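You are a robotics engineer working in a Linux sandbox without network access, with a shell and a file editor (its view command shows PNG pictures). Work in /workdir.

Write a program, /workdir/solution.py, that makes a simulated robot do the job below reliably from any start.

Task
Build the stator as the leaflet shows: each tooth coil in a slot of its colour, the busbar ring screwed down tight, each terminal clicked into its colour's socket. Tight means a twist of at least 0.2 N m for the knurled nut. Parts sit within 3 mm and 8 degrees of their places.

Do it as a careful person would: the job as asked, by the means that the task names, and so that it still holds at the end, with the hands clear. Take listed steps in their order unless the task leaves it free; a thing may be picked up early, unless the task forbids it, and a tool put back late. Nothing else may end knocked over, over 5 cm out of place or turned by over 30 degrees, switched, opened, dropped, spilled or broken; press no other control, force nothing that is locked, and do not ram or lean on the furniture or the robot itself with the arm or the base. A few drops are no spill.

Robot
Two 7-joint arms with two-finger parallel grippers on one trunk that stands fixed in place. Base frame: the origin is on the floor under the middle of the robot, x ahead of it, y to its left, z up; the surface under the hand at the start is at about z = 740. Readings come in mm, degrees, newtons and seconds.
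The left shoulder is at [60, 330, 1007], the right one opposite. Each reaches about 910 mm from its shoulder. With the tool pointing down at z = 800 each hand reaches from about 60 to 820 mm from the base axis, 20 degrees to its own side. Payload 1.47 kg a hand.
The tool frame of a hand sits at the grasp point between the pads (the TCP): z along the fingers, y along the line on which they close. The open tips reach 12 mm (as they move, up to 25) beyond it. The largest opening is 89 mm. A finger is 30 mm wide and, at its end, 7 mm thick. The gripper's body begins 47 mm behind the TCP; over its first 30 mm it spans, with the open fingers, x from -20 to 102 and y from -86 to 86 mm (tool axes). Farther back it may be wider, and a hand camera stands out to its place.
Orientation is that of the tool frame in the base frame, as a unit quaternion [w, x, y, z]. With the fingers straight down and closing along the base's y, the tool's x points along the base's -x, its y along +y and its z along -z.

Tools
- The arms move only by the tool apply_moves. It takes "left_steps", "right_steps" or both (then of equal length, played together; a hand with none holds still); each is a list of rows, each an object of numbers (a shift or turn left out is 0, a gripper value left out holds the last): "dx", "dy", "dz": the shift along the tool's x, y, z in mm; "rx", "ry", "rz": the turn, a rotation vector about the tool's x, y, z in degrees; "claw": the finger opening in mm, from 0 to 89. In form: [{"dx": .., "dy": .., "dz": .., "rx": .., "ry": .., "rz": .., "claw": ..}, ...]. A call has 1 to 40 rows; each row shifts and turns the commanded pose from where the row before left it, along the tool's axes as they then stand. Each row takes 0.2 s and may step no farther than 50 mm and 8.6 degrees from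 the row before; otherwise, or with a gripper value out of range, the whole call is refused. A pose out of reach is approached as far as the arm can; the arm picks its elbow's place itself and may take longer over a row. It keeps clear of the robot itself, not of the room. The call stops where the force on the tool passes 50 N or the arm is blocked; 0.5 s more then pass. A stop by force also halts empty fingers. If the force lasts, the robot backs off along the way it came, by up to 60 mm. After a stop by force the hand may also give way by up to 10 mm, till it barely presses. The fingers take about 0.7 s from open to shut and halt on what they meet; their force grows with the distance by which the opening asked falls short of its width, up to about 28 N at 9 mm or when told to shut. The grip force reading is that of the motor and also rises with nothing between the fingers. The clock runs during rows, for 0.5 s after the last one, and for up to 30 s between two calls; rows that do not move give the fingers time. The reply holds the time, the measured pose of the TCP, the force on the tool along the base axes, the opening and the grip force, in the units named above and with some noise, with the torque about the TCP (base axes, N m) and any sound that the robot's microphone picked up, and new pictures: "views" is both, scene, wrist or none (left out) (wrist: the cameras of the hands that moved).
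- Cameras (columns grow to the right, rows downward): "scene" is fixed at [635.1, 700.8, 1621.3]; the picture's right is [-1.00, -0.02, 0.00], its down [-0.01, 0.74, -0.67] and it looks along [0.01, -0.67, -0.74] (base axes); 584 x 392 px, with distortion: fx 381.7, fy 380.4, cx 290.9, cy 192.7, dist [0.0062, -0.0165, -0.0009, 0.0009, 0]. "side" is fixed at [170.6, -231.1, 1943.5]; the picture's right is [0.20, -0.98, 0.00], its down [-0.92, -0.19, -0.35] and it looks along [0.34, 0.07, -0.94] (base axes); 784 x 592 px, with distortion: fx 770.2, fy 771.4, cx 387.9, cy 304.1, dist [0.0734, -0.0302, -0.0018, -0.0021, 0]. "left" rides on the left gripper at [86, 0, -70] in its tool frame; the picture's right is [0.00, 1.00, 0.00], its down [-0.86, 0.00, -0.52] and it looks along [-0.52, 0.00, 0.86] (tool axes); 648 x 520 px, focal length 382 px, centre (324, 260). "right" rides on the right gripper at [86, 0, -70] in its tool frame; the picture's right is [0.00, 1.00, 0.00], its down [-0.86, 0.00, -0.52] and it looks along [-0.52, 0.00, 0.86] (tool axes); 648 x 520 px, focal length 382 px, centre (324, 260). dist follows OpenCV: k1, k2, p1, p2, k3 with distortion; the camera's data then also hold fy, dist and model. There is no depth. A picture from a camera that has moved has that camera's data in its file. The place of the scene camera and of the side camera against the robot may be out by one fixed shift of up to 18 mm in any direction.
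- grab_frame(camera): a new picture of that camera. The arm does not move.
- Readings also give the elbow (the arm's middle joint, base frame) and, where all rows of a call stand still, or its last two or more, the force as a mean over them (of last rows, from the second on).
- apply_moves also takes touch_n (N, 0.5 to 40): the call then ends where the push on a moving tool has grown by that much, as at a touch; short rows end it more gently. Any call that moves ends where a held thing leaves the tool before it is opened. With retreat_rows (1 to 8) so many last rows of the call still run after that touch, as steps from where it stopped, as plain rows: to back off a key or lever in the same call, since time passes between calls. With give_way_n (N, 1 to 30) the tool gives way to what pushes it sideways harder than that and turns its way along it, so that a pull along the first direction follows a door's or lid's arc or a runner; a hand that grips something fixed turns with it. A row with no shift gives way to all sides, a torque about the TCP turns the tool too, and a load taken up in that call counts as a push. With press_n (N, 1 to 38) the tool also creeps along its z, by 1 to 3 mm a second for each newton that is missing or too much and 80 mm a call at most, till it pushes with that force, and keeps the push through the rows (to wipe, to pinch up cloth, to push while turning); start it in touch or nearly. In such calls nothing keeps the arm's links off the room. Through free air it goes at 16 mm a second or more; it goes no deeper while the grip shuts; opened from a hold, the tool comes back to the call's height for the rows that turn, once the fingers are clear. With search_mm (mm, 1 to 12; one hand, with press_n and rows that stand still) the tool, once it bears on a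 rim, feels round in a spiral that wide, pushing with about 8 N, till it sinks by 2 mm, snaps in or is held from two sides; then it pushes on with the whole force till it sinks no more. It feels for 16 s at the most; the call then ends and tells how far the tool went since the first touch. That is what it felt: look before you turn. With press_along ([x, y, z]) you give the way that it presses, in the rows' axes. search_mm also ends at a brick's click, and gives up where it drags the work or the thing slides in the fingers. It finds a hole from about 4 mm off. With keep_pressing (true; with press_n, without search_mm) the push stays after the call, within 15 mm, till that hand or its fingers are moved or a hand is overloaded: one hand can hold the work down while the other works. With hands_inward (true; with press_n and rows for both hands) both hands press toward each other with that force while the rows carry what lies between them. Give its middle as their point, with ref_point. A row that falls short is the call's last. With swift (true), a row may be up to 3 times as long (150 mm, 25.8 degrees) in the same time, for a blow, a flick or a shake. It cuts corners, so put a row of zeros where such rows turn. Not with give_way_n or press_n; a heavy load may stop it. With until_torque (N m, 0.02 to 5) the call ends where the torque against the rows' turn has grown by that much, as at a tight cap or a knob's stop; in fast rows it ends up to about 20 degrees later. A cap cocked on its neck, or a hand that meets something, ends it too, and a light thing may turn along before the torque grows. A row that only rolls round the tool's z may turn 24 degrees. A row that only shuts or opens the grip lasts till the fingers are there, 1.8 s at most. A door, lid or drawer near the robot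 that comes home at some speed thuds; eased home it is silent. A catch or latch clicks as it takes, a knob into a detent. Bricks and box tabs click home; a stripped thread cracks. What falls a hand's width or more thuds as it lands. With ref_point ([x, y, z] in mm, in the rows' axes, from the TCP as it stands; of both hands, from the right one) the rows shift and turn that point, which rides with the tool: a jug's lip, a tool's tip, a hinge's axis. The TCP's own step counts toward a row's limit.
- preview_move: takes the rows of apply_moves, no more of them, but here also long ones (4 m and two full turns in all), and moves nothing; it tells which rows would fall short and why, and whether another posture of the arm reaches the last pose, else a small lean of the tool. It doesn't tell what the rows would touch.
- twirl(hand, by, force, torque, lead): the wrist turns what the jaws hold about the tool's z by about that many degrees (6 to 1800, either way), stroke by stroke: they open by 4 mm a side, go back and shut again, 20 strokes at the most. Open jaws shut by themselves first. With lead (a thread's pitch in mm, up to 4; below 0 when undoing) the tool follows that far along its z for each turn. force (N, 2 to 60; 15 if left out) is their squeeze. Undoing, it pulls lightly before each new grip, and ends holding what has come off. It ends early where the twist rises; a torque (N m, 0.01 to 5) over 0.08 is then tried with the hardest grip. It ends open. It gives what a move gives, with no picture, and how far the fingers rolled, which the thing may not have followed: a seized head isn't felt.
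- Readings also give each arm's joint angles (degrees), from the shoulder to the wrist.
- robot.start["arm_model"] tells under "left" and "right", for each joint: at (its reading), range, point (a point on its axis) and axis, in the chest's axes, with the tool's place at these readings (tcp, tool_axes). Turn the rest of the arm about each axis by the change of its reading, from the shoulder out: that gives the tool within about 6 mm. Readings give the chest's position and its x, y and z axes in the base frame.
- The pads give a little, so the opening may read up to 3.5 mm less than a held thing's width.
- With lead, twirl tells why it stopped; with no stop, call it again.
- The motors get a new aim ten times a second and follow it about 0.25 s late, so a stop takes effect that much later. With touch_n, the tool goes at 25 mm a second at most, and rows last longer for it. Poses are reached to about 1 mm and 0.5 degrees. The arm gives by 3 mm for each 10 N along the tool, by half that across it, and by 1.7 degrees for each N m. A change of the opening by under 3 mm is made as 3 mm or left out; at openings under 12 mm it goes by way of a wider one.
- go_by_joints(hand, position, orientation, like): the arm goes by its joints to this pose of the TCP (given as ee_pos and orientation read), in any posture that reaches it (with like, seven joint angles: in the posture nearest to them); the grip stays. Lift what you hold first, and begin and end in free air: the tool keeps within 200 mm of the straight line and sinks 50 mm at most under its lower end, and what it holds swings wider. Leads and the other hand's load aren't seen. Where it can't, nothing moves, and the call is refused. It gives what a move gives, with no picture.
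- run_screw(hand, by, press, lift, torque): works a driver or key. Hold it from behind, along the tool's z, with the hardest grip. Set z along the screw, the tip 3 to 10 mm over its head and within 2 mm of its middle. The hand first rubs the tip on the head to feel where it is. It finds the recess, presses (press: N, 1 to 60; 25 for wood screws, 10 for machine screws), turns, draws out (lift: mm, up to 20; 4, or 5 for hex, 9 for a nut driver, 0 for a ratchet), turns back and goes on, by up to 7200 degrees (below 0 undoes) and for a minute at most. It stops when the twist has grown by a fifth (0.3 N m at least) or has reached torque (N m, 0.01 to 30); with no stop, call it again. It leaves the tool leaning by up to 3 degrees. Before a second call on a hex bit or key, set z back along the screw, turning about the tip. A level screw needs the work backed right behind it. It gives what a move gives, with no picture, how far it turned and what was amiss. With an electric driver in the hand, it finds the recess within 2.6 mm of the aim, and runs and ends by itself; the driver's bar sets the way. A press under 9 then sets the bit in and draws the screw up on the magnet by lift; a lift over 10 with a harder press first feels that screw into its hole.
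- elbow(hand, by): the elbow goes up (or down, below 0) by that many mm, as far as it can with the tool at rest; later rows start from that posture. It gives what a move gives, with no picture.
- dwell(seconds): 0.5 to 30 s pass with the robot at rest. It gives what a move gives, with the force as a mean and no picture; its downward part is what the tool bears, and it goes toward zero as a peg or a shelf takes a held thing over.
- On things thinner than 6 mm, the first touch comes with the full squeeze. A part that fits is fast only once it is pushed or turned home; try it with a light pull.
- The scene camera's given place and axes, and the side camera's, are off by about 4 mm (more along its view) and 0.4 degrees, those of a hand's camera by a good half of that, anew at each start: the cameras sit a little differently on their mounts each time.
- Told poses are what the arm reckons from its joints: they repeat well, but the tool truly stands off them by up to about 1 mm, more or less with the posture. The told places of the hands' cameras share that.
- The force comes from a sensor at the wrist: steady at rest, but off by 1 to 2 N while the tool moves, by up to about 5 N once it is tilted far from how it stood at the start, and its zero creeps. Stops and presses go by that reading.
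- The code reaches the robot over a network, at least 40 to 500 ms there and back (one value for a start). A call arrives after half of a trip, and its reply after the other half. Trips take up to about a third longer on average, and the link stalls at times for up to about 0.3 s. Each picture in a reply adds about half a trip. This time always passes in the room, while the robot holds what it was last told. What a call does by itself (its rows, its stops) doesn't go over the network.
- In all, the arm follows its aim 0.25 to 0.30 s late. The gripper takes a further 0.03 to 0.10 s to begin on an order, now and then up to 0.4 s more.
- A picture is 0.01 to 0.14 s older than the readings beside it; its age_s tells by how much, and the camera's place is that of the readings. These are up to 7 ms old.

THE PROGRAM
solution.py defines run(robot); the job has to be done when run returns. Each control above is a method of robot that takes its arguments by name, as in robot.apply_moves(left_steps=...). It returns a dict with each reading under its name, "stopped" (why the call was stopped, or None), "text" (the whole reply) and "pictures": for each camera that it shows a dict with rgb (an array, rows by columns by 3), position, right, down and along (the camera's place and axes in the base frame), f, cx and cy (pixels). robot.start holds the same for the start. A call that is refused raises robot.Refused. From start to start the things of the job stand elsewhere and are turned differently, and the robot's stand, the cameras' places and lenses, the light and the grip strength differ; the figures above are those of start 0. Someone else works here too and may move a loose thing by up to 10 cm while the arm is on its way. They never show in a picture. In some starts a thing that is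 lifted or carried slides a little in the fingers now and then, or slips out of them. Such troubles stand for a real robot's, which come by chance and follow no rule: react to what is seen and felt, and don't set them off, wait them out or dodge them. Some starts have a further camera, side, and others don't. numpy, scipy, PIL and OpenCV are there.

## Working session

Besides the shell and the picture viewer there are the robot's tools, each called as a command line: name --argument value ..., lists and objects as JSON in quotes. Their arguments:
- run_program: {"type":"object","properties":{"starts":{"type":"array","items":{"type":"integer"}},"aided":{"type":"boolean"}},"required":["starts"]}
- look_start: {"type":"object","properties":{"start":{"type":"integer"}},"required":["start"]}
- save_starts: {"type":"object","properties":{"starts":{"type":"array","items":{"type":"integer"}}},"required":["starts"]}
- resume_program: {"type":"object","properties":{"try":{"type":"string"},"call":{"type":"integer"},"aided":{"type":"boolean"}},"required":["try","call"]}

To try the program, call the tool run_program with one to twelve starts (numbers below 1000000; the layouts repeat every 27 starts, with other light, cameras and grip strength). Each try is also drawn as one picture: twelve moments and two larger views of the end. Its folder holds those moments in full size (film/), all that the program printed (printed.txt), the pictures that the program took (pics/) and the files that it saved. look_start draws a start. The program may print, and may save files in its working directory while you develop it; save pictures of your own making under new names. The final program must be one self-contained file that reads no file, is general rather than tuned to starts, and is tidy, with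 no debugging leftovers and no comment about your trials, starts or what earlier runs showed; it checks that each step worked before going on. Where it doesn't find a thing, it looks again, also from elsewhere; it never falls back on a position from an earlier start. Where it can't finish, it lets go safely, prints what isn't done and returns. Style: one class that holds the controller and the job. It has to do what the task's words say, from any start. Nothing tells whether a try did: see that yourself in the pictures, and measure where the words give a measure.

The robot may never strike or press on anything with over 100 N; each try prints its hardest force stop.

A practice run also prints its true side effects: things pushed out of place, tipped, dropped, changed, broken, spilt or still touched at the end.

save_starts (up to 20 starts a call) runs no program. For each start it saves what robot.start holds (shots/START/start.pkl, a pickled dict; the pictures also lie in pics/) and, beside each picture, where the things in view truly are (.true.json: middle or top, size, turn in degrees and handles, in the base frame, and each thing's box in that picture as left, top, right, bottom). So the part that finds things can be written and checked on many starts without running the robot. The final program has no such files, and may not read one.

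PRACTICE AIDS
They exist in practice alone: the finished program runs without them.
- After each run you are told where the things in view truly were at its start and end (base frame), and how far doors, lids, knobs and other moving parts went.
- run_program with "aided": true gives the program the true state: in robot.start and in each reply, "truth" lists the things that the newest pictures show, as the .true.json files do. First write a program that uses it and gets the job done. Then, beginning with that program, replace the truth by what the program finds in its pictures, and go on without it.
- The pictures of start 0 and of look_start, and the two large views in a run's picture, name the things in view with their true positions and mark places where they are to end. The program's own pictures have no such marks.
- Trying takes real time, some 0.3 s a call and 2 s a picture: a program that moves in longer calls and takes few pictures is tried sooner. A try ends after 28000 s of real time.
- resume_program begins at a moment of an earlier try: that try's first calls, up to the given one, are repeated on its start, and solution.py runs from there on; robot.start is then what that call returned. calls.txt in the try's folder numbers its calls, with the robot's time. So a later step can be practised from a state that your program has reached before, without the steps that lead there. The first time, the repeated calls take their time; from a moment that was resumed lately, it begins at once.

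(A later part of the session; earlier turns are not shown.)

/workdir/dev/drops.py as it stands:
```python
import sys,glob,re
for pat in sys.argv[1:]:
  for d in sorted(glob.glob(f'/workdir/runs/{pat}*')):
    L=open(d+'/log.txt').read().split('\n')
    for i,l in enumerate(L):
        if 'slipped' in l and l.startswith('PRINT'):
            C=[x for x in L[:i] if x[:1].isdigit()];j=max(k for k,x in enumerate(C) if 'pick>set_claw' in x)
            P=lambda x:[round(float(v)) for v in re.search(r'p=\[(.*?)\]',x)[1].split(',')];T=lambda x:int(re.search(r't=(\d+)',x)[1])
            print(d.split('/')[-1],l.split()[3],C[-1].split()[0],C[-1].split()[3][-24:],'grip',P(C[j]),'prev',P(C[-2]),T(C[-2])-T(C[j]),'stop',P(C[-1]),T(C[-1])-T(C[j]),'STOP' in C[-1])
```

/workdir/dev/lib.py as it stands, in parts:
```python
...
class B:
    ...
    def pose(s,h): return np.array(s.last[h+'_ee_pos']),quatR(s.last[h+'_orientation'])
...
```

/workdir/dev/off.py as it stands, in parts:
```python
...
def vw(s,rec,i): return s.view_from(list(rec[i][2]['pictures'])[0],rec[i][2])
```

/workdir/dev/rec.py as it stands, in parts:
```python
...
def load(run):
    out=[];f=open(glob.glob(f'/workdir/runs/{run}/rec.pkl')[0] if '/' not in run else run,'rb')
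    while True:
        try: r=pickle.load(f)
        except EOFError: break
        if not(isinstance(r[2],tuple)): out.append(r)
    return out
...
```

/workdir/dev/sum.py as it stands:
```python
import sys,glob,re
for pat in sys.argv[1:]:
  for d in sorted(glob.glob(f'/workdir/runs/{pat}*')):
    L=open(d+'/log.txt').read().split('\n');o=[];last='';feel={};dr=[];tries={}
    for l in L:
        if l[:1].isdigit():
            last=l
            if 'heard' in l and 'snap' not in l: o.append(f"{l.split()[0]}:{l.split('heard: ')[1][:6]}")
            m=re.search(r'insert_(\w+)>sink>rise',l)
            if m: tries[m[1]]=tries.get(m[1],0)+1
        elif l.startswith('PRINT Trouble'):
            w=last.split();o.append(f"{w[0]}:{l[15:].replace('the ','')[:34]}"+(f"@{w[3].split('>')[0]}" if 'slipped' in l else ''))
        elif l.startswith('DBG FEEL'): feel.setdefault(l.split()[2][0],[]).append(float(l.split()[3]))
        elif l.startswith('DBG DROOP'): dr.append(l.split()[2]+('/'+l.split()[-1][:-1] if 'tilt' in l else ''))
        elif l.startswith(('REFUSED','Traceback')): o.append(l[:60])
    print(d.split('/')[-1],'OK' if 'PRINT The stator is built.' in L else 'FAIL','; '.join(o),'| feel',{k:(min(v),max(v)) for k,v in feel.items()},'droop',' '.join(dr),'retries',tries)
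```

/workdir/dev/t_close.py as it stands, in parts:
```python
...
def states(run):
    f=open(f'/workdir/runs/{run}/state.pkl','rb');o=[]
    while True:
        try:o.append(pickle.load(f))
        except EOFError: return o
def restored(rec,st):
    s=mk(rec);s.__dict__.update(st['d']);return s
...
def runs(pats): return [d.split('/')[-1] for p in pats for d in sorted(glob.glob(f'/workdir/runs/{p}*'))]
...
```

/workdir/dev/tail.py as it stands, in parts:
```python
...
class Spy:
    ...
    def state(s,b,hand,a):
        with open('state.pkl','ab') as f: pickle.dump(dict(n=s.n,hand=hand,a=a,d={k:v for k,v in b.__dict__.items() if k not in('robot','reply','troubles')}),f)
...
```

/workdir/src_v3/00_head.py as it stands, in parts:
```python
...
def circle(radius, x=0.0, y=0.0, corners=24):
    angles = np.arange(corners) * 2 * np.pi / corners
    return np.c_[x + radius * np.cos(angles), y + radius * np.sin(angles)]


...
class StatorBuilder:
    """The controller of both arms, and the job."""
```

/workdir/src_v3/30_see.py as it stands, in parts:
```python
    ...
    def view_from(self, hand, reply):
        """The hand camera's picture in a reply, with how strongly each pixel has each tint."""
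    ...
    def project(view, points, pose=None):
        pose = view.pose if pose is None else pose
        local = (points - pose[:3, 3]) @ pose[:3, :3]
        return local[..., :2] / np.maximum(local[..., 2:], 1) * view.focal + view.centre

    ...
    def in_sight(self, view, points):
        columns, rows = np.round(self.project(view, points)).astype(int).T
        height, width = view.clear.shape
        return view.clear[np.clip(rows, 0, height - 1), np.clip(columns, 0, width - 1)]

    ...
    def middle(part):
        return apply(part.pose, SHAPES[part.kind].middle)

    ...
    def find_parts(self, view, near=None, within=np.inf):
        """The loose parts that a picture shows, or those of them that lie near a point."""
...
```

```bash
cd /workdir; python3 dev/sum.py 021 | cut -c1-400; python3 dev/drops.py 021; grep -n "tighten\|FEEL nut\|Trouble" runs/021_start14/log.txt | cut -c1-420 | head -60
```

```text
021_start10 OK  | feel {'c': (0.6, 1.4), 'r': (1.8, 1.9), 'n': (0.7, 1.2)} droop -5/0 -15/0 -10/0 retries {'coil': 5}
021_start11 OK 375:terminal does not click | feel {'c': (0.5, 1.4), 'r': (1.8, 1.8), 'n': (0.6, 1.1)} droop -10/2 -5/0 -5/0 -5/1 retries {'coil': 16, 'nut': 3}
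021_start14 FAIL 271:nut slipped out of fingers@move_part; 307:nut is not tight on ring | feel {'c': (0.2, 0.6), 'r': (0.9, 0.9), 'n': (-3.6, 0.4)} droop  retries {'coil': 2}
021_start9 OK 146:chosen grip does not reach coil | feel {'c': (-0.3, 0.3), 'r': (-0.2, -0.2), 'n': (0.0, 0.2)} droop 0/1 5/0 -15/0 retries {'terminal': 6}
021_start14 nut 271 move_part>set_down>carry grip [848, 166, 770] prev [848, 165, 782] 1 stop [766, 165, 808] 3 True
271:249 t=522 L tighten>stand_over>travel>rise_clear>rise>line n=1 p=[579.1, -10.6, 889.6] F=[-0.7, -0.2, 0.3] w=33.8  
272:250 t=524 L tighten>stand_over>travel>swing n=0 p=[579.5, -10.7, 891.8] F=[-0.6, 0.0, -0.1] w=33.8  
273:251 t=525 L tighten>set_claw n=1 p=[579.6, -10.8, 892.1] F=[-0.6, 0.1, -0.2] w=38.2  
274:252 t=529 L tighten>lower>line n=9 p=[579.4, -10.6, 857.7] F=[-0.5, 0.1, 0.3] w=38.2  
275:253 t=591 L tighten>twirl_tight n=0 p=[579.6, -10.0, 855.8] F=[-0.7, -0.1, 0.3] w=38.2  fingers rolled: 1070.0 | strokes: 7
276:254 t=592 L tighten>twirl_tight>line n=1 p=[579.6, -10.1, 857.5] F=[-0.4, -0.2, 0.3] w=38.2  
277:255 t=651 L tighten>twirl_tight n=0 p=[579.9, -10.6, 855.1] F=[-0.7, -0.1, 0.0] w=38.2  fingers rolled: 910.0 | strokes: 6
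278:256 t=652 L tighten>twirl_tight>line n=1 p=[579.0, -10.9, 857.3] F=[-0.5, -0.1, -0.1] w=38.2  
279:257 t=696 L tighten>twirl_tight n=0 p=[579.9, -10.3, 856.5] F=[-0.4, 0.0, 0.2] w=38.2 STOP the twist at the wrist rose to the fingers rolled: 207.0 | strokes: 5 | stopped: the twist at the wrist rose to the torque asked for
280:258 t=697 L tighten>rise>line n=1 p=[580.4, -10.1, 881.7] F=[-0.3, -0.1, 0.1] w=38.2  
281:259 t=698 L tighten>feel>feel>line n=1 p=[576.1, -23.6, 881.3] F=[-0.4, 0.4, 0.2] w=0.0  
282:260 t=701 L tighten>feel>feel>lower>line n=10 p=[576.4, -23.8, 866.3] F=[-0.5, 0.0, 0.9] w=0.0 STOP  the force on the tool changed by  
283:DBG FEEL nut 0.4
296:PRINT Trouble: the nut slipped out of the fingers
316:290 t=758 L tighten>stand_over>work_with>park>travel>rise_clear>rise>line n=1 p=[577.3, -197.8, 891.2] F=[-0.5, 0.1, 0.1] w=33.5  
317:291 t=760 L tighten>stand_over>work_with>park>travel>swing n=0 p=[379.5, 561.0, 1087.3] F=[-0.5, 0.1, 0.2] w=33.5  
318:292 t=763 R tighten>stand_over>travel>swing n=0 p=[580.4, -200.8, 893.0] F=[-0.3, 0.0, -0.1] w=0.0  
319:293 t=765 R tighten>set_claw n=1 p=[579.7, -200.1, 892.2] F=[0.0, -0.1, 0.0] w=38.2  
320:294 t=768 R tighten>lower>line n=9 p=[579.8, -200.1, 857.3] F=[-0.3, -0.2, 0.1] w=38.2  
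321:295 t=831 R tighten>twirl_tight n=0 p=[580.0, -199.6, 856.9] F=[-0.1, -0.3, 0.0] w=38.5  fingers rolled: 1080.0 | strokes: 7
322:296 t=832 R tighten>twirl_tight>line n=1 p=[580.3, -200.4, 856.8] F=[-0.1, 0.0, -0.1] w=38.5  
323:297 t=892 R tighten>twirl_tight n=0 p=[579.2, -200.5, 856.3] F=[0.1, -0.2, -0.2] w=38.2  fingers rolled: 910.0 | strokes: 6
324:298 t=893 R tighten>twirl_tight>line n=1 p=[580.4, -200.0, 857.2] F=[0.3, -0.2, -0.1] w=38.2  
325:299 t=952 R tighten>twirl_tight n=0 p=[580.1, -199.5, 857.8] F=[0.0, -0.2, -0.4] w=38.2  fingers rolled: 900.0 | strokes: 6
326:300 t=954 R tighten>twirl_tight>line n=1 p=[579.9, -200.8, 856.8] F=[-0.3, -0.1, -0.4] w=38.2  
327:301 t=1014 R tighten>twirl_tight n=0 p=[580.3, -200.4, 856.9] F=[0.2, 0.1, -0.1] w=38.2  fingers rolled: 900.0 | strokes: 6
328:302 t=1015 R tighten>twirl_tight>line n=1 p=[580.3, -200.4, 856.9] F=[0.2, 0.0, -0.2] w=38.2  
329:303 t=1075 R tighten>twirl_tight n=0 p=[579.7, -200.8, 857.4] F=[0.0, -0.3, 0.0] w=38.2  fingers rolled: 900.0 | strokes: 6
330:304 t=1076 R tighten>twirl_tight>line n=1 p=[579.5, -199.7, 857.3] F=[-0.1, -0.2, 0.0] w=38.2  
331:305 t=1077 R tighten>rise>line n=1 p=[579.8, -199.9, 882.5] F=[-0.2, -0.4, 0.0] w=38.2  
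332:306 t=1078 R tighten>feel>feel>line n=1 p=[579.5, -186.2, 882.6] F=[0.3, 0.2, 0.1] w=0.0  
333:307 t=1081 R tighten>feel>feel>lower>line n=10 p=[580.2, -186.1, 862.1] F=[0.1, -0.1, 0.6] w=0.0 STOP  the force on the tool changed by  
334:DBG FEEL nut -3.6
335:PRINT Trouble: the nut is not tight on the ring
```

```bash
cd /workdir; sed -n 284,345p runs/021_start14/log.txt | cut -c1-230; cat dev/rec.py | head -40
```

```text
DBG PLAN ('nut', None) (('nut', None), [851.0, 162.0, 747.0], 'left', 36, 4.8, 's', 0.93, ('to', [570.0, 150.0])) missing {} n 4 cpu 0.9
261 t=703 L move_part>pick>approach>travel>rise_clear>rise>line n=1 p=[576.3, -24.1, 890.1] F=[-0.6, -0.1, 0.2] w=0.0  
262 t=705 L move_part>pick>approach>travel>swing n=0 p=[719.3, 32.0, 904.6] F=[-0.4, -0.4, 0.2] w=0.0  
263 t=707 L move_part>pick>approach>travel>swing n=0 p=[847.8, 165.3, 896.9] F=[-0.4, 0.3, 0.6] w=0.0  
264 t=708 L move_part>pick>approach>line n=2 p=[847.7, 164.6, 836.8] F=[-0.8, 0.2, 0.1] w=88.9  
265 t=709 L move_part>pick>look_again>look_again>snap n=1 p=[847.8, 164.6, 836.2] F=[-0.4, 0.0, 0.1] w=88.9  
266 t=711 L move_part>pick>line n=1 p=[847.1, 165.5, 836.1] F=[-0.6, 0.2, 0.1] w=38.9  
267 t=712 L move_part>pick>line n=2 p=[847.4, 165.8, 793.8] F=[-0.4, 0.0, 0.1] w=38.9  
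268 t=715 L move_part>pick>lower>line n=6 p=[847.5, 166.0, 770.6] F=[-0.5, -0.2, 0.2] w=38.9  
269 t=716 L move_part>pick>set_claw n=1 p=[847.5, 165.8, 770.1] F=[-0.5, -0.3, 0.4] w=25.2  
270 t=717 L move_part>pick>rise>line n=1 p=[847.7, 165.4, 782.0] F=[-0.5, 0.2, -0.5] w=25.2  
271 t=719 L move_part>set_down>carry n=18 p=[766.1, 165.0, 808.0] F=[-0.5, 0.1, 0.3] w=0.0 STOP  the held thing left the tool; the 
PRINT Trouble: the nut slipped out of the fingers
272 t=721 L put_back>rise_clear>rise>line n=3 p=[765.9, 165.0, 894.5] F=[-0.5, 0.1, 0.1] w=0.0  
273 t=724 L search>look_at>look_from>travel>swing n=0 p=[750.1, 188.0, 927.5] F=[-0.5, 0.0, 0.1] w=0.0  
274 t=727 L search>look_at>look_from>travel>swing n=0 p=[727.2, 241.0, 950.9] F=[-0.4, 0.3, 0.1] w=0.0  
275 t=729 L search>look_at>look_from>set_claw n=1 p=[727.2, 240.9, 950.8] F=[-0.6, 0.0, 0.1] w=88.9  
276 t=730 L search>look_at>look_from>snap n=1 p=[727.2, 240.9, 950.8] F=[-0.6, 0.3, 0.2] w=88.9  
DBG PLAN ('nut', None) (('nut', None), [780.0, 192.0, 747.0], 'left', 12, 1.3, 's', 0.9, 'fit') missing {} n 4 cpu 0.1
277 t=732 L pick>approach>travel>swing n=0 p=[754.0, 218.1, 931.8] F=[-0.5, 0.0, 0.5] w=88.9  
278 t=734 L pick>approach>travel>swing n=0 p=[776.2, 192.1, 895.6] F=[-0.5, 0.0, 0.8] w=88.9  
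279 t=736 L pick>approach>line n=2 p=[775.2, 192.5, 835.1] F=[-0.1, 0.3, 0.0] w=88.9  
280 t=737 L pick>look_again>look_again>snap n=1 p=[775.2, 192.5, 834.9] F=[-0.4, 0.0, 0.1] w=88.9  
281 t=739 L pick>line n=1 p=[776.4, 192.3, 834.7] F=[-0.5, 0.1, 0.3] w=38.9  
282 t=740 L pick>line n=2 p=[776.3, 192.6, 792.5] F=[-0.4, 0.1, -0.1] w=38.9  
283 t=742 L pick>lower>line n=6 p=[776.4, 192.5, 768.8] F=[-0.7, 0.3, -0.2] w=38.9  
284 t=744 L pick>set_claw n=1 p=[776.6, 192.3, 769.2] F=[-0.3, 0.0, 0.7] w=25.6  
285 t=745 L pick>rise>line n=1 p=[776.3, 192.4, 780.9] F=[-0.8, 0.1, -0.5] w=25.6  
286 t=751 L carry_over>carry n=26 p=[577.5, -197.8, 894.9] F=[-0.3, 0.1, -0.3] w=25.6  
287 t=752 L insert_nut>sink>line n=1 p=[577.1, -197.2, 883.2] F=[-0.3, 0.0, -0.3] w=25.6  
288 t=755 L insert_nut>sink>lower>line n=7 p=[577.0, -197.7, 863.2] F=[-0.6, -0.1, 0.0] w=25.6  
289 t=756 L insert_nut>let_go>set_claw n=1 p=[577.2, -197.8, 863.8] F=[-0.4, -0.3, 0.3] w=33.5  
290 t=758 L tighten>stand_over>work_with>park>travel>rise_clear>rise>line n=1 p=[577.3, -197.8, 891.2] F=[-0.5, 0.1, 0.1] w=33.5  
291 t=760 L tighten>stand_over>work_with>park>travel>swing n=0 p=[379.5, 561.0, 1087.3] F=[-0.5, 0.1, 0.2] w=33.5  
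292 t=763 R tighten>stand_over>travel>swing n=0 p=[580.4, -200.8, 893.0] F=[-0.3, 0.0, -0.1] w=0.0  
293 t=765 R tighten>set_claw n=1 p=[579.7, -200.1, 892.2] F=[0.0, -0.1, 0.0] w=38.2  
294 t=768 R tighten>lower>line n=9 p=[579.8, -200.1, 857.3] F=[-0.3, -0.2, 0.1] w=38.2  
295 t=831 R tighten>twirl_tight n=0 p=[580.0, -199.6, 856.9] F=[-0.1, -0.3, 0.0] w=38.5  fingers rolled: 1080.0 | strokes: 7
296 t=832 R tighten>twirl_tight>line n=1 p=[580.3, -200.4, 856.8] F=[-0.1, 0.0, -0.1] w=38.5  
297 t=892 R tighten>twirl_tight n=0 p=[579.2, -200.5, 856.3] F=[0.1, -0.2, -0.2] w=38.2  fingers rolled: 910.0 | strokes: 6
298 t=893 R tighten>twirl_tight>line n=1 p=[580.4, -200.0, 857.2] F=[0.3, -0.2, -0.1] w=38.2  
299 t=952 R tighten>twirl_tight n=0 p=[580.1, -199.5, 857.8] F=[0.0, -0.2, -0.4] w=38.2  fingers rolled: 900.0 | strokes: 6
300 t=954 R tighten>twirl_tight>line n=1 p=[579.9, -200.8, 856.8] F=[-0.3, -0.1, -0.4] w=38.2  
301 t=1014 R tighten>twirl_tight n=0 p=[580.3, -200.4, 856.9] F=[0.2, 0.1, -0.1] w=38.2  fingers rolled: 900.0 | strokes: 6
302 t=1015 R tighten>twirl_tight>line n=1 p=[580.3, -200.4, 856.9] F=[0.2, 0.0, -0.2] w=38.2  
303 t=1075 R tighten>twirl_tight n=0 p=[579.7, -200.8, 857.4] F=[0.0, -0.3, 0.0] w=38.2  fingers rolled: 900.0 | strokes: 6
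304 t=1076 R tighten>twirl_tight>line n=1 p=[579.5, -199.7, 857.3] F=[-0.1, -0.2, 0.0] w=38.2  
305 t=1077 R tighten>rise>line n=1 p=[579.8, -199.9, 882.5] F=[-0.2, -0.4, 0.0] w=38.2  
306 t=1078 R tighten>feel>feel>line n=1 p=[579.5, -186.2, 882.6] F=[0.3, 0.2, 0.1] w=0.0  
307 t=1081 R tighten>feel>feel>lower>line n=10 p=[580.2, -186.1, 862.1] F=[0.1, -0.1, 0.6] w=0.0 STOP  the force on the tool changed by  
DBG FEEL nut -3.6
PRINT Trouble: the nut is not tight on the ring
308 t=1082 R put_back>rise_clear>rise>line n=1 p=[579.6, -186.2, 890.0] F=[0.1, 0.2, -0.1] w=0.0  
309 t=1084 R search>look_at>look_from>travel>swing n=0 p=[555.1, -182.0, 902.3] F=[-0.1, -0.4, 0.0] w=0.0  
310 t=1086 R search>look_at>look_from>travel>swing n=0 p=[548.6, -174.4, 902.7] F=[-0.1, -0.2, -0.3] w=0.0  
311 t=1089 R search>look_at>look_from>travel>swing n=0 p=[535.6, -159.3, 911.7] F=[-0.2, -0.2, 0.1] w=0.0  
312 t=1092 R search>look_at>look_from>travel>swing n=0 p=[523.6, -148.0, 942.8] F=[0.1, -0.1, -0.2] w=0.0  
313 t=1094 R search>look_at>look_from>travel>swing n=0 p=[511.1, -136.3, 952.8] F=[0.0, -0.3, -0.1] w=0.0  
314 t=1096 R search>look_at>look_from>set_claw n=1 p=[511.0, -136.3, 952.6] F=[0.0, -0.3, -0.1] w=88.9  
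315 t=1097 R search>look_at>look_from>snap n=1 p=[511.0, -136.3, 952.6] F=[-0.1, -0.3, 0.0] w=88.9  
316 t=1100 R search>look_at>look_from>travel>swing n=0 p=[522.4, -168.2, 968.0] F=[0.2, -0.2, -0.3] w=88.9  
317 t=1102 R search>look_at>look_from>travel>swing n=0 p=[531.6, -199.2, 963.0] F=[0.1, -0.3, 0.0] w=88.9  
import pickle,glob,sys,numpy as np,cv2
def load(run):
    out=[];f=open(glob.glob(f'/workdir/runs/{run}/rec.pkl')[0] if '/' not in run else run,'rb')
    while True:
        try: r=pickle.load(f)
        except EOFError: break
        if not(isinstance(r[2],tuple)): out.append(r)
    return out
def pics(run,calls,out,cols=3,scale=0.6,crop=None):
    sys.path.insert(0,'/workdir/dev');from mont import mont
    R=load(run);ims=[list(R[c][2]['pictures'].values())[0]['rgb'][...,::-1] for c in calls]
    mont(ims,out,cols,scale,crop,[str(c) for c in calls])
if __name__=='__main__':
    a=sys.argv
    if a[2]=='text':
        R=load(a[1])
        for c in a[3:]: print(c,{k:(v if not isinstance(v,list) or len(v)<3 else (len(v),v[0])) for k,v in R[int(c)][1].items()},R[int(c)][2]['text'][:1500])
    else: pics(a[1],list(map(int,a[5:])),'/tmp/m.png',int(a[2]),float(a[3]),None if a[4]=='-' else list(map(int,a[4].split(','))))
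```

```bash
cd /workdir; python3 - <<'E'
import sys;sys.path.insert(0,'dev')
from rec import load
R=load('021_start14')
for c in [253,255,257,260,276,280,289,294,295,297,299,301,303,305,307,315]:
    r=R[c][2]
    print(c,[ (t['name'],t.get('centre'),t.get('yaw'),t.get('tilt')) for t in r.get('truth',[]) if 'nut' in t['name']],r.get('heard'),r['right_torque'],r['right_grip_force'])
print(R[295][2]['text'][-600:])
print(R[307][2]['text'][-700:])
print(R[307][1])
print(R[260][2]['text'][-700:])
E
python3 dev/rec.py 021_start14 2 0.9 - 276 280 315 321 2>&1 | tail -1
```

```text
253 [('knurled nut', [850.0, 163.0, 747.0], 66.0, 0), ('knurled nut', [580.0, -10.0, 838.0], -166.0, 0)] None [-0.02, -0.05, 0.01] 20.3
255 [('knurled nut', [850.0, 163.0, 747.0], 66.0, 0), ('knurled nut', [580.0, -10.0, 835.0], 6.0, 0)] None [0.0, -0.04, 0.0] 20.7
257 [('knurled nut', [850.0, 163.0, 747.0], 66.0, 0), ('knurled nut', [580.0, -10.0, 835.0], 154.0, 0)] None [-0.03, 0.0, 0.01] 20.9
260 [('knurled nut', [850.0, 163.0, 747.0], 66.0, 0), ('knurled nut', [580.0, -10.0, 835.0], 154.0, 0)] None [-0.05, 0.0, 0.01] 20.7
276 [('knurled nut', [780.0, 193.0, 747.0], 26.0, 180), ('knurled nut', [580.0, -10.0, 835.0], 154.0, 0)] None [0.0, -0.04, 0.01] 20.5
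280 [('knurled nut', [780.0, 193.0, 747.0], 26.0, 180), ('knurled nut', [580.0, -10.0, 835.0], 154.0, 0)] None [0.02, -0.03, 0.01] 20.4
289 [('knurled nut', [580.0, -200.0, 835.0], -20.0, 180), ('knurled nut', [580.0, -10.0, 835.0], 154.0, 0)] None [0.02, -0.02, 0.01] 20.7
294 [('knurled nut', [580.0, -200.0, 835.0], -20.0, 180), ('knurled nut', [580.0, -10.0, 835.0], 154.0, 0)] None [0.03, -0.03, 0.0] 0.0
295 [('knurled nut', [580.0, -200.0, 835.0], -23.0, 180), ('knurled nut', [580.0, -10.0, 835.0], 154.0, 0)] None [0.04, 0.0, 0.0] 0.0
297 [('knurled nut', [579.0, -200.0, 835.0], 144.0, 180), ('knurled nut', [580.0, -10.0, 835.0], 154.0, 0)] None [0.04, 0.03, -0.01] 0.0
299 [('knurled nut', [580.0, -200.0, 835.0], -39.0, 180), ('knurled nut', [580.0, -10.0, 835.0], 154.0, 0)] None [0.04, 0.01, -0.01] 0.0
301 [('knurled nut', [581.0, -200.0, 835.0], 138.0, 180), ('knurled nut', [580.0, -10.0, 835.0], 154.0, 0)] None [-0.02, 0.04, 0.0] 0.2
303 [('knurled nut', [580.0, -201.0, 835.0], -45.0, 180), ('knurled nut', [580.0, -10.0, 835.0], 154.0, 0)] None [0.05, 0.02, 0.0] 0.1
305 [('knurled nut', [580.0, -201.0, 835.0], -45.0, 180), ('knurled nut', [580.0, -10.0, 835.0], 154.0, 0)] None [0.04, -0.01, 0.0] 0.2
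307 [('knurled nut', [580.0, -201.0, 835.0], -45.0, 180), ('knurled nut', [580.0, -10.0, 835.0], 154.0, 0)] None [0.08, 0.03, 0.0] 22.3
315 [('knurled nut', [580.0, -200.0, 835.0], -42.0, 180), ('knurled nut', [580.0, -10.0, 835.0], 154.0, 0)] None [0.04, 0.01, 0.0] 0.2
idth: 33.5
left_grip_force: 0.0
left_joint angles: [-34.0, -16.3, -1.5, 114.2, -0.5, 82.1, -0.1]
left_elbow: [33.0, 312.8, 1303.1]
right_ee_pos: [580.0, -199.6, 856.9]
right_orientation: [0.001, -0.116, 0.993, 0.003]
right_force: [-0.1, -0.3, 0.0]
right_mean force: [-0.06, -0.17, 0.01]
right_torque: [0.04, 0.0, 0.0]
right_grip_width: 38.5
right_grip_force: 0.0
right_joint angles: [42.6, 22.8, -31.5, 110.1, 15.6, 51.2, 170.0]
right_elbow: [192.0, -245.9, 1260.0]
chest position: [-0.0, -0.0, 1007.0]
chest axes: [[1.0, 0.0, 0.0], [0.0, 1.0, 0.0], [0.0, 0.0, 1.0]]
fingers rolled: 1080.0
strokes: 7
es: [-33.9, -16.3, -1.6, 114.2, -0.5, 82.1, -0.1]
left_elbow: [33.0, 312.8, 1303.1]
right_ee_pos: [580.2, -186.1, 862.1]
right_orientation: [0.0, 0.001, 1.0, 0.0]
right_force: [0.1, -0.1, 0.6]
right_torque: [0.08, 0.03, 0.0]
right_grip_width: 0.0
right_grip_force: 22.3
right_joint angles: [64.0, 32.2, -55.8, 107.7, 31.6, 57.1, 174.4]
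right_elbow: [177.9, -187.1, 1238.9]
right joints allow a turn about the tool's z of: [10.0, -360.0]
chest position: [-0.0, -0.0, 1007.0]
chest axes: [[1.0, 0.0, 0.0], [0.0, 1.0, 0.0], [0.0, 0.0, 1.0]]
stopped in row 10 (right hand): the force on the tool changed by as much as was asked; the commanded pose now lies on the row's line, as far along as the tool got
{'right_steps': [{'dx': 0.0, 'dy': -3.0118317851075684e-16, 'dz': 2.459347288707669, 'rx': 0.0, 'ry': 0.0, 'rz': 0.0}, {'dx': 0.0, 'dy': -3.0118317851075684e-16, 'dz': 2.459347288707669, 'rx': 0.0, 'ry': 0.0, 'rz': 0.0}, {'dx': 0.0, 'dy': -3.0118317851075684e-16, 'dz': 2.459347288707669, 'rx': 0.0, 'ry': 0.0, 'rz': 0.0}, {'dx': 0.0, 'dy': -3.0118317851075684e-16, 'dz': 2.459347288707669, 'rx': 0.0, 'ry': 0.0, 'rz': 0.0}, {'dx': 0.0, 'dy': -3.0118317851075684e-16, 'dz': 2.459347288707669, 'rx': 0.0, 'ry': 0.0, 'rz': 0.0}, {'dx': 0.0, 'dy': -3.0118317851075684e-16, 'dz': 2.459347288707669, 'rx': 0.0, 'ry': 0.0, 'rz': 0.0}, {'dx': 0.0, 'dy': -3.0118317851075684e-16, 'dz': 2.459347288707669, 'rx': 0.0, 'ry': 0.0, 'rz': 0.0}, {'dx': 0.0, 'dy': -3.0118317851075684e-16, 'dz': 2.459347288707669, 'rx': 0.0, 'ry': 0.0, 'rz': 0.0}, {'dx': 0.0, 'dy': -3.0118317851075684e-16, 'dz': 2.459347288707669, 'rx': 0.0, 'ry': 0.0, 'rz': 0.0}, {'dx': 0.0, 'dy': -3.0118317851075684e-16, 'dz': 2.459347288707669, 'rx': 0.0, 'ry': 0.0, 'rz': 0.0}], 'touch_n': 4}
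 [29.7, 35.9, 6.2, 83.6, -3.9, 60.8, 20.6]
left_elbow: [242.9, 219.0, 1214.0]
right_ee_pos: [380.0, -560.2, 1086.9]
right_orientation: [-0.001, 0.954, -0.301, 0.0]
right_force: [-0.1, 0.3, -0.2]
right_torque: [-0.05, 0.0, 0.01]
right_grip_width: 0.0
right_grip_force: 20.7
right_joint angles: [-34.1, -16.2, -1.5, 113.9, -0.3, 82.3, -0.4]
right_elbow: [33.1, -314.2, 1303.1]
left joints allow a turn about the tool's z of: [220.0, -170.0]
chest position: [-0.0, -0.0, 1007.0]
chest axes: [[1.0, 0.0, 0.0], [0.0, 1.0, 0.0], [0.0, 0.0, 1.0]]
stopped in row 9 (left hand): the force on the tool changed by as much as was asked; the commanded pose now lies on the row's line, as far along as the tool got
IndexError: list index out of range
```

```bash
cd /workdir; cat dev/off.py; cat dev/mont.py; python3 - <<'E'
import sys;sys.path.insert(0,'dev')
from rec import load
import cv2,numpy as np
R=load('021_start14')
ims=[]
for c in [265,276,280,315]:
    r=R[c][2];p=list(r['pictures'].values())[0]
    for t in r['truth']:
        if 'nut' in t['name']:
            d=np.array(t['centre'])-p['position'];u=p['cx']+p['f']*(d@p['right'])/(d@p['along']);v=p['cy']+p['f']*(d@p['down'])/(d@p['along'])
            if 50<u<598 and 50<v<470:
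                u,v=int(u),int(v);ims.append(cv2.resize(p['rgb'][v-45:v+45,u-45:u+45,::-1],None,fx=4,fy=4,interpolation=cv2.INTER_CUBIC));cv2.putText(ims[-1],f"{c} tilt{t['tilt']}",(5,20),0,0.7,(255,255,255),2);print(c,t)
while len(ims)%3: ims.append(ims[0]*0)
cv2.imwrite('/tmp/m.png',np.vstack([np.hstack(ims[i:i+3]) for i in range(0,len(ims),3)]))
E
```

```text
import sys,pickle,time,glob;sys.path.insert(0,'/workdir/dev')
exec(''.join(open(f).read() for f in sorted(glob.glob('/workdir/src/*.py'))))
from rec import load
Refused=KeyError
class R: Refused=KeyError
def mk(rec):
    r=R();r.start=rec[0][2];return StatorBuilder(r)
def topart(t):
    k=[k for k in SHAPES if k in t['name']]
    if not k or 'holder' in t['name']: return None
    k=k[0];c=([c for c in COLOURS if t['name'].startswith(c)]+[None])[0];P=shift(*t['centre'][:2],740)@turn(z=t['yaw'] if k!='nut' else 0)
    P=P@{'coil':shift(-2.9),'ring':shift(-5,-13.4),'nut':np.eye(4),'terminal':shift(-16.75)@SHAPES['terminal'].rests[0]}[k]
    return Record(kind=k,colour=c,pose=P,level=740.)
class Replay:
    Refused=KeyError
    def __init__(s,rec): s.rec=rec;s.start=rec[0][2];s.n=0
    def __getattr__(s,name):
        def call(**kw):
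            s.n+=1;assert s.rec[s.n][0]==name,(s.n,name);return s.rec[s.n][2]
        return call
def bearings(rec):
    """offline bearings from the recorded pictures"""
    s=mk(rec);P=[(i,list(r[2]['pictures'])[0],r[2]) for i,r in enumerate(rec) if i and r[2].get('pictures')]
    it=iter(P);s.used=0
    def look_from(hand,pose):
        i,h,r=next(it);s.used=i;assert h==hand,(i,h,hand);return s.view_from(h,r)
    s.look_from=look_from;s.park=lambda h:None
    s.get_bearings();s.list_places();return s
def vw(s,rec,i): return s.view_from(list(rec[i][2]['pictures'])[0],rec[i][2])
import sys, numpy as np, cv2
def mont(files,out,cols,scale=1.0,crop=None,labels=None):
    ims=[]
    for i,f in enumerate(files):
        im=cv2.imread(f) if isinstance(f,str) else f.copy()
        if crop: im=im[crop[1]:crop[3],crop[0]:crop[2]]
        im=cv2.resize(im,None,fx=scale,fy=scale,interpolation=cv2.INTER_CUBIC if scale>1 else cv2.INTER_AREA)
        lab=labels[i] if labels else (f[-34:] if isinstance(f,str) else str(i))
        cv2.putText(im,lab,(3,12),0,0.42,(0,255,255),1)
        ims.append(im)
    h=max(i.shape[0] for i in ims);w=max(i.shape[1] for i in ims)
    rows=(len(ims)+cols-1)//cols
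    M=np.zeros((rows*h,cols*w,3),np.uint8)
    for k,im in enumerate(ims):
        M[k//cols*h:k//cols*h+im.shape[0],k%cols*w:k%cols*w+im.shape[1]]=im
    cv2.imwrite(out,M)
if __name__=='__main__':
    a=sys.argv
    crop=[int(x) for x in a[4].split(',')] if a[4]!='-' else None
    mont(a[5:],a[1],int(a[2]),float(a[3]),crop)
265 {'name': 'knurled nut', 'centre': [850.0, 163.0, 747.0], 'size': [26.0, 26.0, 14.0], 'yaw': 66.0, 'tilt': 0, 'foot_top_z': [740.0, 754.0]}
276 {'name': 'knurled nut', 'centre': [780.0, 193.0, 747.0], 'size': [26.0, 26.0, 14.0], 'yaw': 26.0, 'tilt': 180, 'foot_top_z': [740.0, 754.0]}
280 {'name': 'knurled nut', 'centre': [780.0, 193.0, 747.0], 'size': [26.0, 26.0, 14.0], 'yaw': 26.0, 'tilt': 180, 'foot_top_z': [740.0, 754.0]}
315 {'name': 'knurled nut', 'centre': [580.0, -200.0, 835.0], 'size': [26.0, 26.0, 14.0], 'yaw': -42.0, 'tilt': 180, 'foot_top_z': [828.0, 842.0]}
```

View /tmp/m.png

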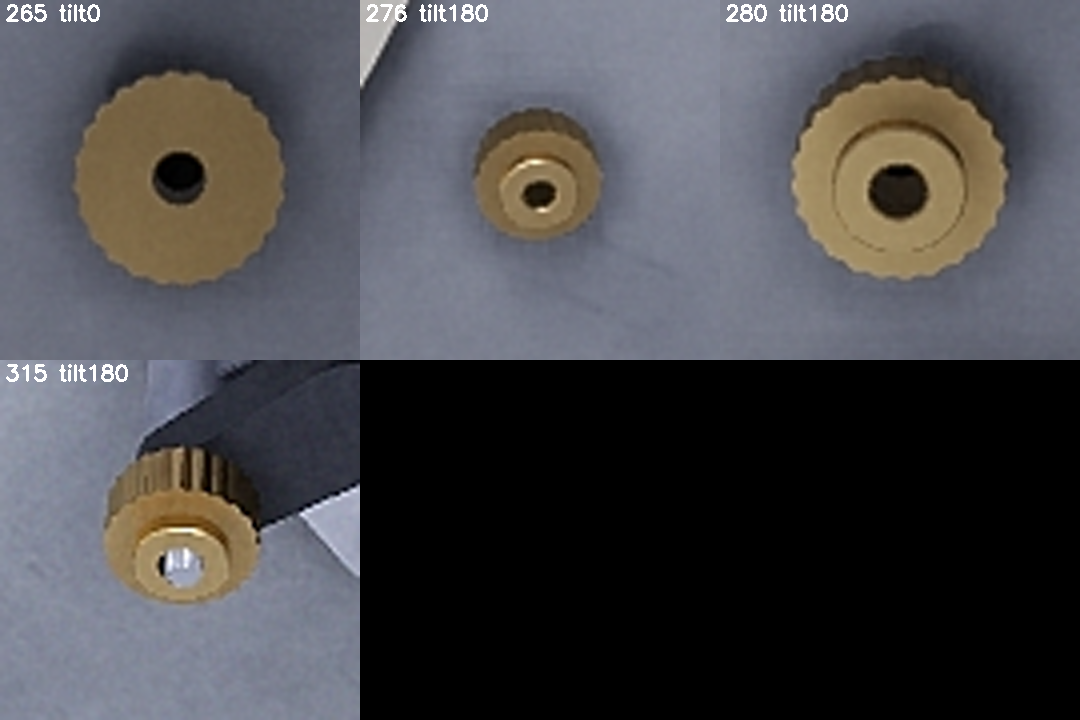

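```bash
cd /workdir; python3 dev/drops.py 01 02 2>/dev/null | awk '{print $2}' | sort | uniq -c; ls runs | cut -c1-3 | uniq -c | tr '\n' ' '; python3 dev/drops.py 01 02 2>/dev/null | grep -v " coil " | cut -c1-150; cat dev/t_close.py; cat dev/t_ly2.py; cat dev/lying_set.py
```

```text
      1 003       1 004       1 005       1 006       1 007       1 008       1 009      12 010       1 011       1 012       6 013       1 014       1 015       4 016       8 017       1 018       1 019      12 020       4 021 exec(open('/workdir/dev/off.py').read())
def states(run):
    f=open(f'/workdir/runs/{run}/state.pkl','rb');o=[]
    while True:
        try:o.append(pickle.load(f))
        except EOFError: return o
def restored(rec,st):
    s=mk(rec);s.__dict__.update(st['d']);return s
def names(run): return {int(l.split()[0]):l.split()[3] for l in open(f'/workdir/runs/{run}/log.txt') if l[0].isdigit()}
def runs(pats): return [d.split('/')[-1] for p in pats for d in sorted(glob.glob(f'/workdir/runs/{p}*'))]
CEN={'coil':(2.9,0,31),'ring':(5,13.4,6),'nut':(0,0,7),'terminal':(0,0,16.75)}
if __name__=='__main__':
  E={};t0=time.time()
  for run in runs(sys.argv[1:]):
    rec=load(run);N=names(run)
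    for st in states(run):
        i=st['n']+1
        if not st['a'] or i not in N: continue
        s=restored(rec,st);old=st['a'][0];v=vw(s,rec,i)
        T=[t for t in rec[i][2]['truth'] if old.kind in t['name'] and 'holder' not in t['name'] and (old.colour or '') in t['name'] and np.linalg.norm(t['centre']-s.middle(old))<25]
        if not T: continue
        t=T[0];key=old.kind+('_lying' if old.kind=='coil' and t['tilt']>20 else '')
        P=[p for p in s.find_parts(v,np.array(t['centre']),50) if sort_of(p)==sort_of(old) and np.linalg.norm(apply(p.pose,CEN[p.kind])-t['centre'])<15]
        if not P: print('MISS',run,i,t['name'],t['centre']);continue
        p=P[0];e=apply(p.pose,CEN[p.kind])-t['centre'];e=apply(turn(z=-heading(v.tool[:3,0])),e)
        dy=0 if key in('nut','coil_lying') else (heading(p.pose[:3,2 if p.kind=='terminal' else 0])-t['yaw']+180)%360-180
        if key=='terminal': dy=(dy+45)%90-45
        if abs(dy)>4 or np.abs(e[:2]).max()>2.6: print('BAD',run,i,t['name'],e.round(1),round(dy),round(p.score,2),t['tilt'])
        else: E.setdefault(key,[]).append((*e[:2],dy,p.score))
  for k,e in E.items(): e=np.array(e);print(k,len(e),'mean',e.mean(0).round(2),'sd',e.std(0).round(2),'min',e[:,3].min().round(2))
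  print(round(time.time()-t0))
"""recognition of the coils that lie: per coil, found/total views, errors and how the cap's side was read"""
exec(open('/workdir/dev/t_close.py').read().split("\nif __name__")[0])
from collections import defaultdict
G=defaultdict(list)
for o in pickle.load(open('/tmp/lying.pkl','rb')): G[(o['run'][4:],o['t']['name'][:3],tuple(int(x) for x in o['t']['centre']),o['t']['tilt'])].append(o)
t0=time.time();n=0
for gi,(k,g) in enumerate(G.items()):
    g=sorted(g,key=lambda o:o['dist']);g=g[:3]+g[3::max(1,len(g)//6)];res=[]
    for o in g:
        r=R();r.start=o['start'];s=StatorBuilder(r);s.__dict__.update(o['st']['d']);v=s.view_from(o['hand'],o['reply']);c=np.array(o['t']['centre']);n+=1
        P=[p for p in s.find_parts(v,c,70) if np.linalg.norm(s.middle(p)-c)<45]
        Q=sorted([p for p in P if p.kind=='coil' and p.colour[:3]==k[1]],key=lambda p:-p.score)
        x=''.join('+'+p.kind[0]+f'{p.score*100:.0f}' for p in P if p.kind!='coil')
        if not Q: res.append('-'+x);continue
        p=Q[0];e=np.linalg.norm((apply(p.pose,CEN['coil'])-c)[:2])
        res.append(f"{p.score*100:.0f}/"+('U' if p.pose[2,2]>0.9 else 'D' if p.pose[2,2]<-0.9 else f"{heading(p.pose[:3,2]):.0f}")+(f'!{e:.0f}' if e>3.5 else '')+x)
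    print(gi,k[1],int(g[0]['t']['yaw']),' '.join(res))
print(n,round(time.time()-t0))
"""collects the views of coils that lie (aided runs) into /tmp/lying.pkl"""
exec(open('/workdir/dev/t_close.py').read().split("\nif __name__")[0])
out=[]
for run in runs(sys.argv[1:]):
    rec=load(run);S=states(run)
    if not S: continue
    for i,r in enumerate(rec):
        if not i or not r[2].get('pictures'): continue
        T=[t for t in r[2].get('truth',[]) if 'coil' in t['name'] and t['tilt']>20]
        if not T: continue
        st=max([x for x in S if x['n']<=i] or S[:1],key=lambda x:x['n']);s=restored(rec,st);h=list(r[2]['pictures'])[0]
        v=vw(s,rec,i)
        for t in T:
            c=np.array(t['centre'])
            if s.in_sight(v,c+np.array([(a,b,0) for a in(-32,32) for b in(-32,32)])).all():
                out.append(dict(run=run,i=i,t=t,px=s.project(v,c),dist=np.linalg.norm(c-v.pose[:3,3]),st=st,start={k:x for k,x in rec[0][2].items()},reply=r[2],hand=h))
pickle.dump(out,open('/tmp/lying.pkl','wb'))
from collections import defaultdict
G=defaultdict(list)
for o in out: G[(o['run'],o['t']['name'][:3],tuple(int(x) for x in o['t']['centre']),o['t']['tilt'],o['t']['yaw'])].append(o)
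ims=[]
for k,g in G.items():
    o=min(g,key=lambda o:o['dist']);print(len(ims),k,len(g),o['i'],round(o['dist']),o['t']['size'])
    r=int(45*382/o['dist']);im=cv2.getRectSubPix(o['reply']['pictures'][o['hand']]['rgb'][...,::-1].copy(),(2*r,2*r),tuple(map(float,o['px'])))
    im=cv2.resize(im,(250,250),interpolation=cv2.INTER_CUBIC);cv2.putText(im,str(len(ims)),(4,18),0,0.6,(255,255,255),2);ims.append(im)
while len(ims)%6: ims.append(np.zeros_like(ims[0]))
cv2.imwrite('/tmp/m.png',np.vstack([np.hstack(ims[i:i+6]) for i in range(0,len(ims),6)]))
```

```bash
cd /workdir; for p in 010 013 016 017 020 021; do python3 dev/drops.py $p 2>&1 | grep -v "^ \|Traceback" ; done | cut -c1-130 | awk '{print $1,$2,$4}' | column -c 200 | head -30
```

```text
bash: column: command not found
```

```bash
cd /workdir; for r in runs/01* runs/02*; do n=$(grep -c "slipped" $r/log.txt 2>/dev/null); echo -n "$(basename $r | sed 's/_start/:/')=$(grep -o 'the [a-z]* slipped' $r/log.txt 2>/dev/null | cut -c5 | tr -d '\n') "; done; echo
```

```text
010:1= 010:12= 010:13= 010:19= 010:2= 010:21= 010:22= 010:25= 010:3= 010:4= 010:7= 010:8= 011:0= 012:0=ct 013:1= 013:12= 013:13=c 013:3=c 013:5= 013:6=c 014:12= 015:12= 016:28=c 016:33= 016:39= 016:40=t 017:28= 017:36=c 017:37=ct 017:38= 017:41= 017:42= 017:43=cc 017:44= 018:44= 019:44= 020:58=t 020:61= 020:62=ccc 020:71=c 020:72=ccc 020:73= 020:74= 020:75=tn 020:77=ct 020:78=cct 020:79=c 020:80= 021:10= 021:11= 021:14=n 021:9= 
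```

```bash
cd /workdir; cat > dev/t_nut.py <<'E'
"""collar measure on all flat nuts of aided runs"""
exec(open('/workdir/dev/t_close.py').read().split("\nif __name__")[0])
import os
def collect(pats):
    out=[]
    for run in runs(pats):
        if not os.path.exists(f'/workdir/runs/{run}/state.pkl'): continue
        rec=load(run);S=states(run)
        for i,r in enumerate(rec):
            if not i or not r[2].get('pictures'): continue
            h=list(r[2]['pictures'])[0];p=r[2]['pictures'][h]
            T=[t for t in r[2].get('truth',[]) if 'nut' in t['name'] and t['centre'][2]<770 and np.linalg.norm(np.array(t['centre'])-p['position'])<400]
            if not T: continue
            st=max([x for x in S if x['n']<=i] or S[:1],key=lambda x:x['n']);s=restored(rec,st);v=vw(s,rec,i)
            for t in T:
                c=np.array(t['centre'])
                if s.in_sight(v,c+np.array([(a,b,0) for a in(-18,18) for b in(-18,18)])).all():
                    out.append(dict(run=run,i=i,t=t,dist=np.linalg.norm(c-v.pose[:3,3]),st=st,start={k:x for k,x in rec[0][2].items()},reply=r[2],hand=h))
    return out
if __name__=='__main__':
    out=collect(sys.argv[2:]);pickle.dump(out,open(sys.argv[1],'wb'));print(len(out),Counter(o['t']['tilt'] for o in out))
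E
time python3 dev/t_nut.py /tmp/nuts.pkl 020 021 017_start3 2>&1 | tail -3; ls -la /tmp/nuts.pkl
```

```text
186 Counter({0: 184, 180: 2})
-rw-r--r-- 1 agent agent 240637278 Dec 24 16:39 /tmp/nuts.pkl
real	0m31.887s
user	0m28.744s
sys	0m2.324s
```

```bash
cd /workdir; cat > dev/t_nut2.py <<'E'
exec(open('/workdir/dev/t_close.py').read().split("\nif __name__")[0])
from scipy.ndimage import map_coordinates
out=[]
for f in sys.argv[1:]:
  for o in pickle.load(open(f,'rb')):
    r=R();r.start=o['start'];s=StatorBuilder(r);s.__dict__.update(o['st']['d']);v=s.view_from(o['hand'],o['reply']);c=np.array(o['t']['centre'])
    P=[p for p in s.find_parts(v,c,30) if p.kind=='nut']
    if not P: print('miss',o['run'],o['i'],round(o['dist']));continue
    p=P[0];c=s.middle(p)
    rr=np.arange(5,11.01,0.25)
    pts=np.array([np.c_[circle(x,c[0],c[1]),np.full(24,c[2]+7)] for x in rr])
    px=s.project(v,pts);L=map_coordinates(v.rgb.mean(2),[px[...,1],px[...,0]],order=1);L/=np.median(L)
    ray=c-v.pose[:3,3]
    out.append((o['t']['tilt'],o['dist'],np.degrees(np.arctan2(np.hypot(*ray[:2]),-ray[2])),L,o['run'],o['i']))
pickle.dump(out,open('/tmp/L.pkl','wb'))
E
python3 dev/t_nut2.py /tmp/nuts.pkl; python3 - <<'E'
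import pickle,numpy as np
O=pickle.load(open('/tmp/L.pkl','rb'));rr=np.arange(5,11.01,0.25)
for lo,hi in((0,230),(230,400)):
  for tilt in(0,180):
    M=np.array([np.percentile(np.ptp(o[3][(rr>=6.5)&(rr<=9.5)],axis=0),[50,75,90]) for o in O if o[0]==tilt and lo<o[1]<=hi])
    print(lo,tilt,len(M),'min',M.min(0).round(3),'med',np.median(M,0).round(3),'max',M.max(0).round(3))
print(np.histogram([o[1] for o in O]))
E
```

```text
miss 020_start72 33 363
miss 020_start78 529 243
miss 020_start79 73 257
miss 020_start79 232 249
miss 021_start11 145 308
miss 017_start38 131 305
0 0 60 min [0.007 0.011 0.014] med [0.017 0.022 0.026] max [0.034 0.04  0.052]
0 180 1 min [0.163 0.424 0.503] med [0.163 0.424 0.503] max [0.163 0.424 0.503]
230 0 117 min [0.003 0.005 0.006] med [0.008 0.011 0.014] max [0.028 0.035 0.133]
230 180 1 min [0.201 0.372 0.509] med [0.201 0.372 0.509] max [0.201 0.372 0.509]
(array([34, 15, 15, 13,  7,  5, 14, 29, 26, 22]), array([160.80534616, 185.01637679, 209.22740743, 233.43843806,
       257.64946869, 281.86049933, 306.07152996, 330.28256059,
       354.49359123, 378.70462186, 402.91565249]))
```

```bash
cd /workdir; python3 dev/lying_set.py 016 017 020 | cut -c1-120
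```

```text
0 ('016_start28', 'red', (783, -48, 753), 90, 165.0) 36 102 337 [31.0, 27.0, 62.0]
1 ('017_start36', 'yel', (640, -186, 755), 90, 45.0) 56 118 321 [31.0, 27.0, 62.0]
2 ('017_start43', 'yel', (705, 561, 753), 90, 19.0) 3 206 169 [31.0, 27.0, 62.0]
3 ('020_start62', 'red', (201, -143, 771), 180, 30.0) 20 192 451 [31.0, 27.0, 62.0]
4 ('020_start62', 'red', (790, 162, 753), 90, -46.0) 7 144 192 [31.0, 27.0, 62.0]
5 ('020_start62', 'red', (484, 199, 753), 90, -46.0) 1 159 164 [31.0, 27.0, 62.0]
6 ('020_start72', 'yel', (342, 88, 753), 90, 44.0) 4 194 169 [31.0, 27.0, 62.0]
7 ('020_start72', 'blu', (367, 215, 755), 90, -55.0) 38 633 170 [31.0, 27.0, 62.0]
8 ('020_start72', 'yel', (530, -84, 756), 90, 70.0) 13 234 170 [31.0, 27.0, 62.0]
9 ('020_start72', 'yel', (532, -81, 756), 90, 70.0) 2 278 191 [31.0, 27.0, 62.0]
10 ('020_start72', 'yel', (532, -81, 753), 90, 63.0) 2 294 193 [31.0, 27.0, 62.0]
11 ('020_start72', 'yel', (536, -76, 753), 90, 64.0) 8 330 193 [31.0, 27.0, 62.0]
12 ('020_start78', 'red', (531, 95, 753), 90, 31.0) 37 285 169 [31.0, 27.0, 62.0]
13 ('020_start78', 'red', (526, 103, 753), 90, 61.0) 1 300 171 [31.0, 27.0, 62.0]
14 ('020_start78', 'red', (713, 402, 755), 90, 13.0) 3 343 168 [31.0, 27.0, 62.0]
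15 ('020_start78', 'red', (615, 150, 755), 90, -15.0) 5 399 163 [31.0, 27.0, 62.0]
16 ('020_start78', 'red', (570, 100, 755), 90, 45.0) 1 429 189 [31.0, 27.0, 62.0]
17 ('020_start79', 'yel', (477, -257, 753), 90, 4.0) 2 178 167 [31.0, 27.0, 62.0]
```

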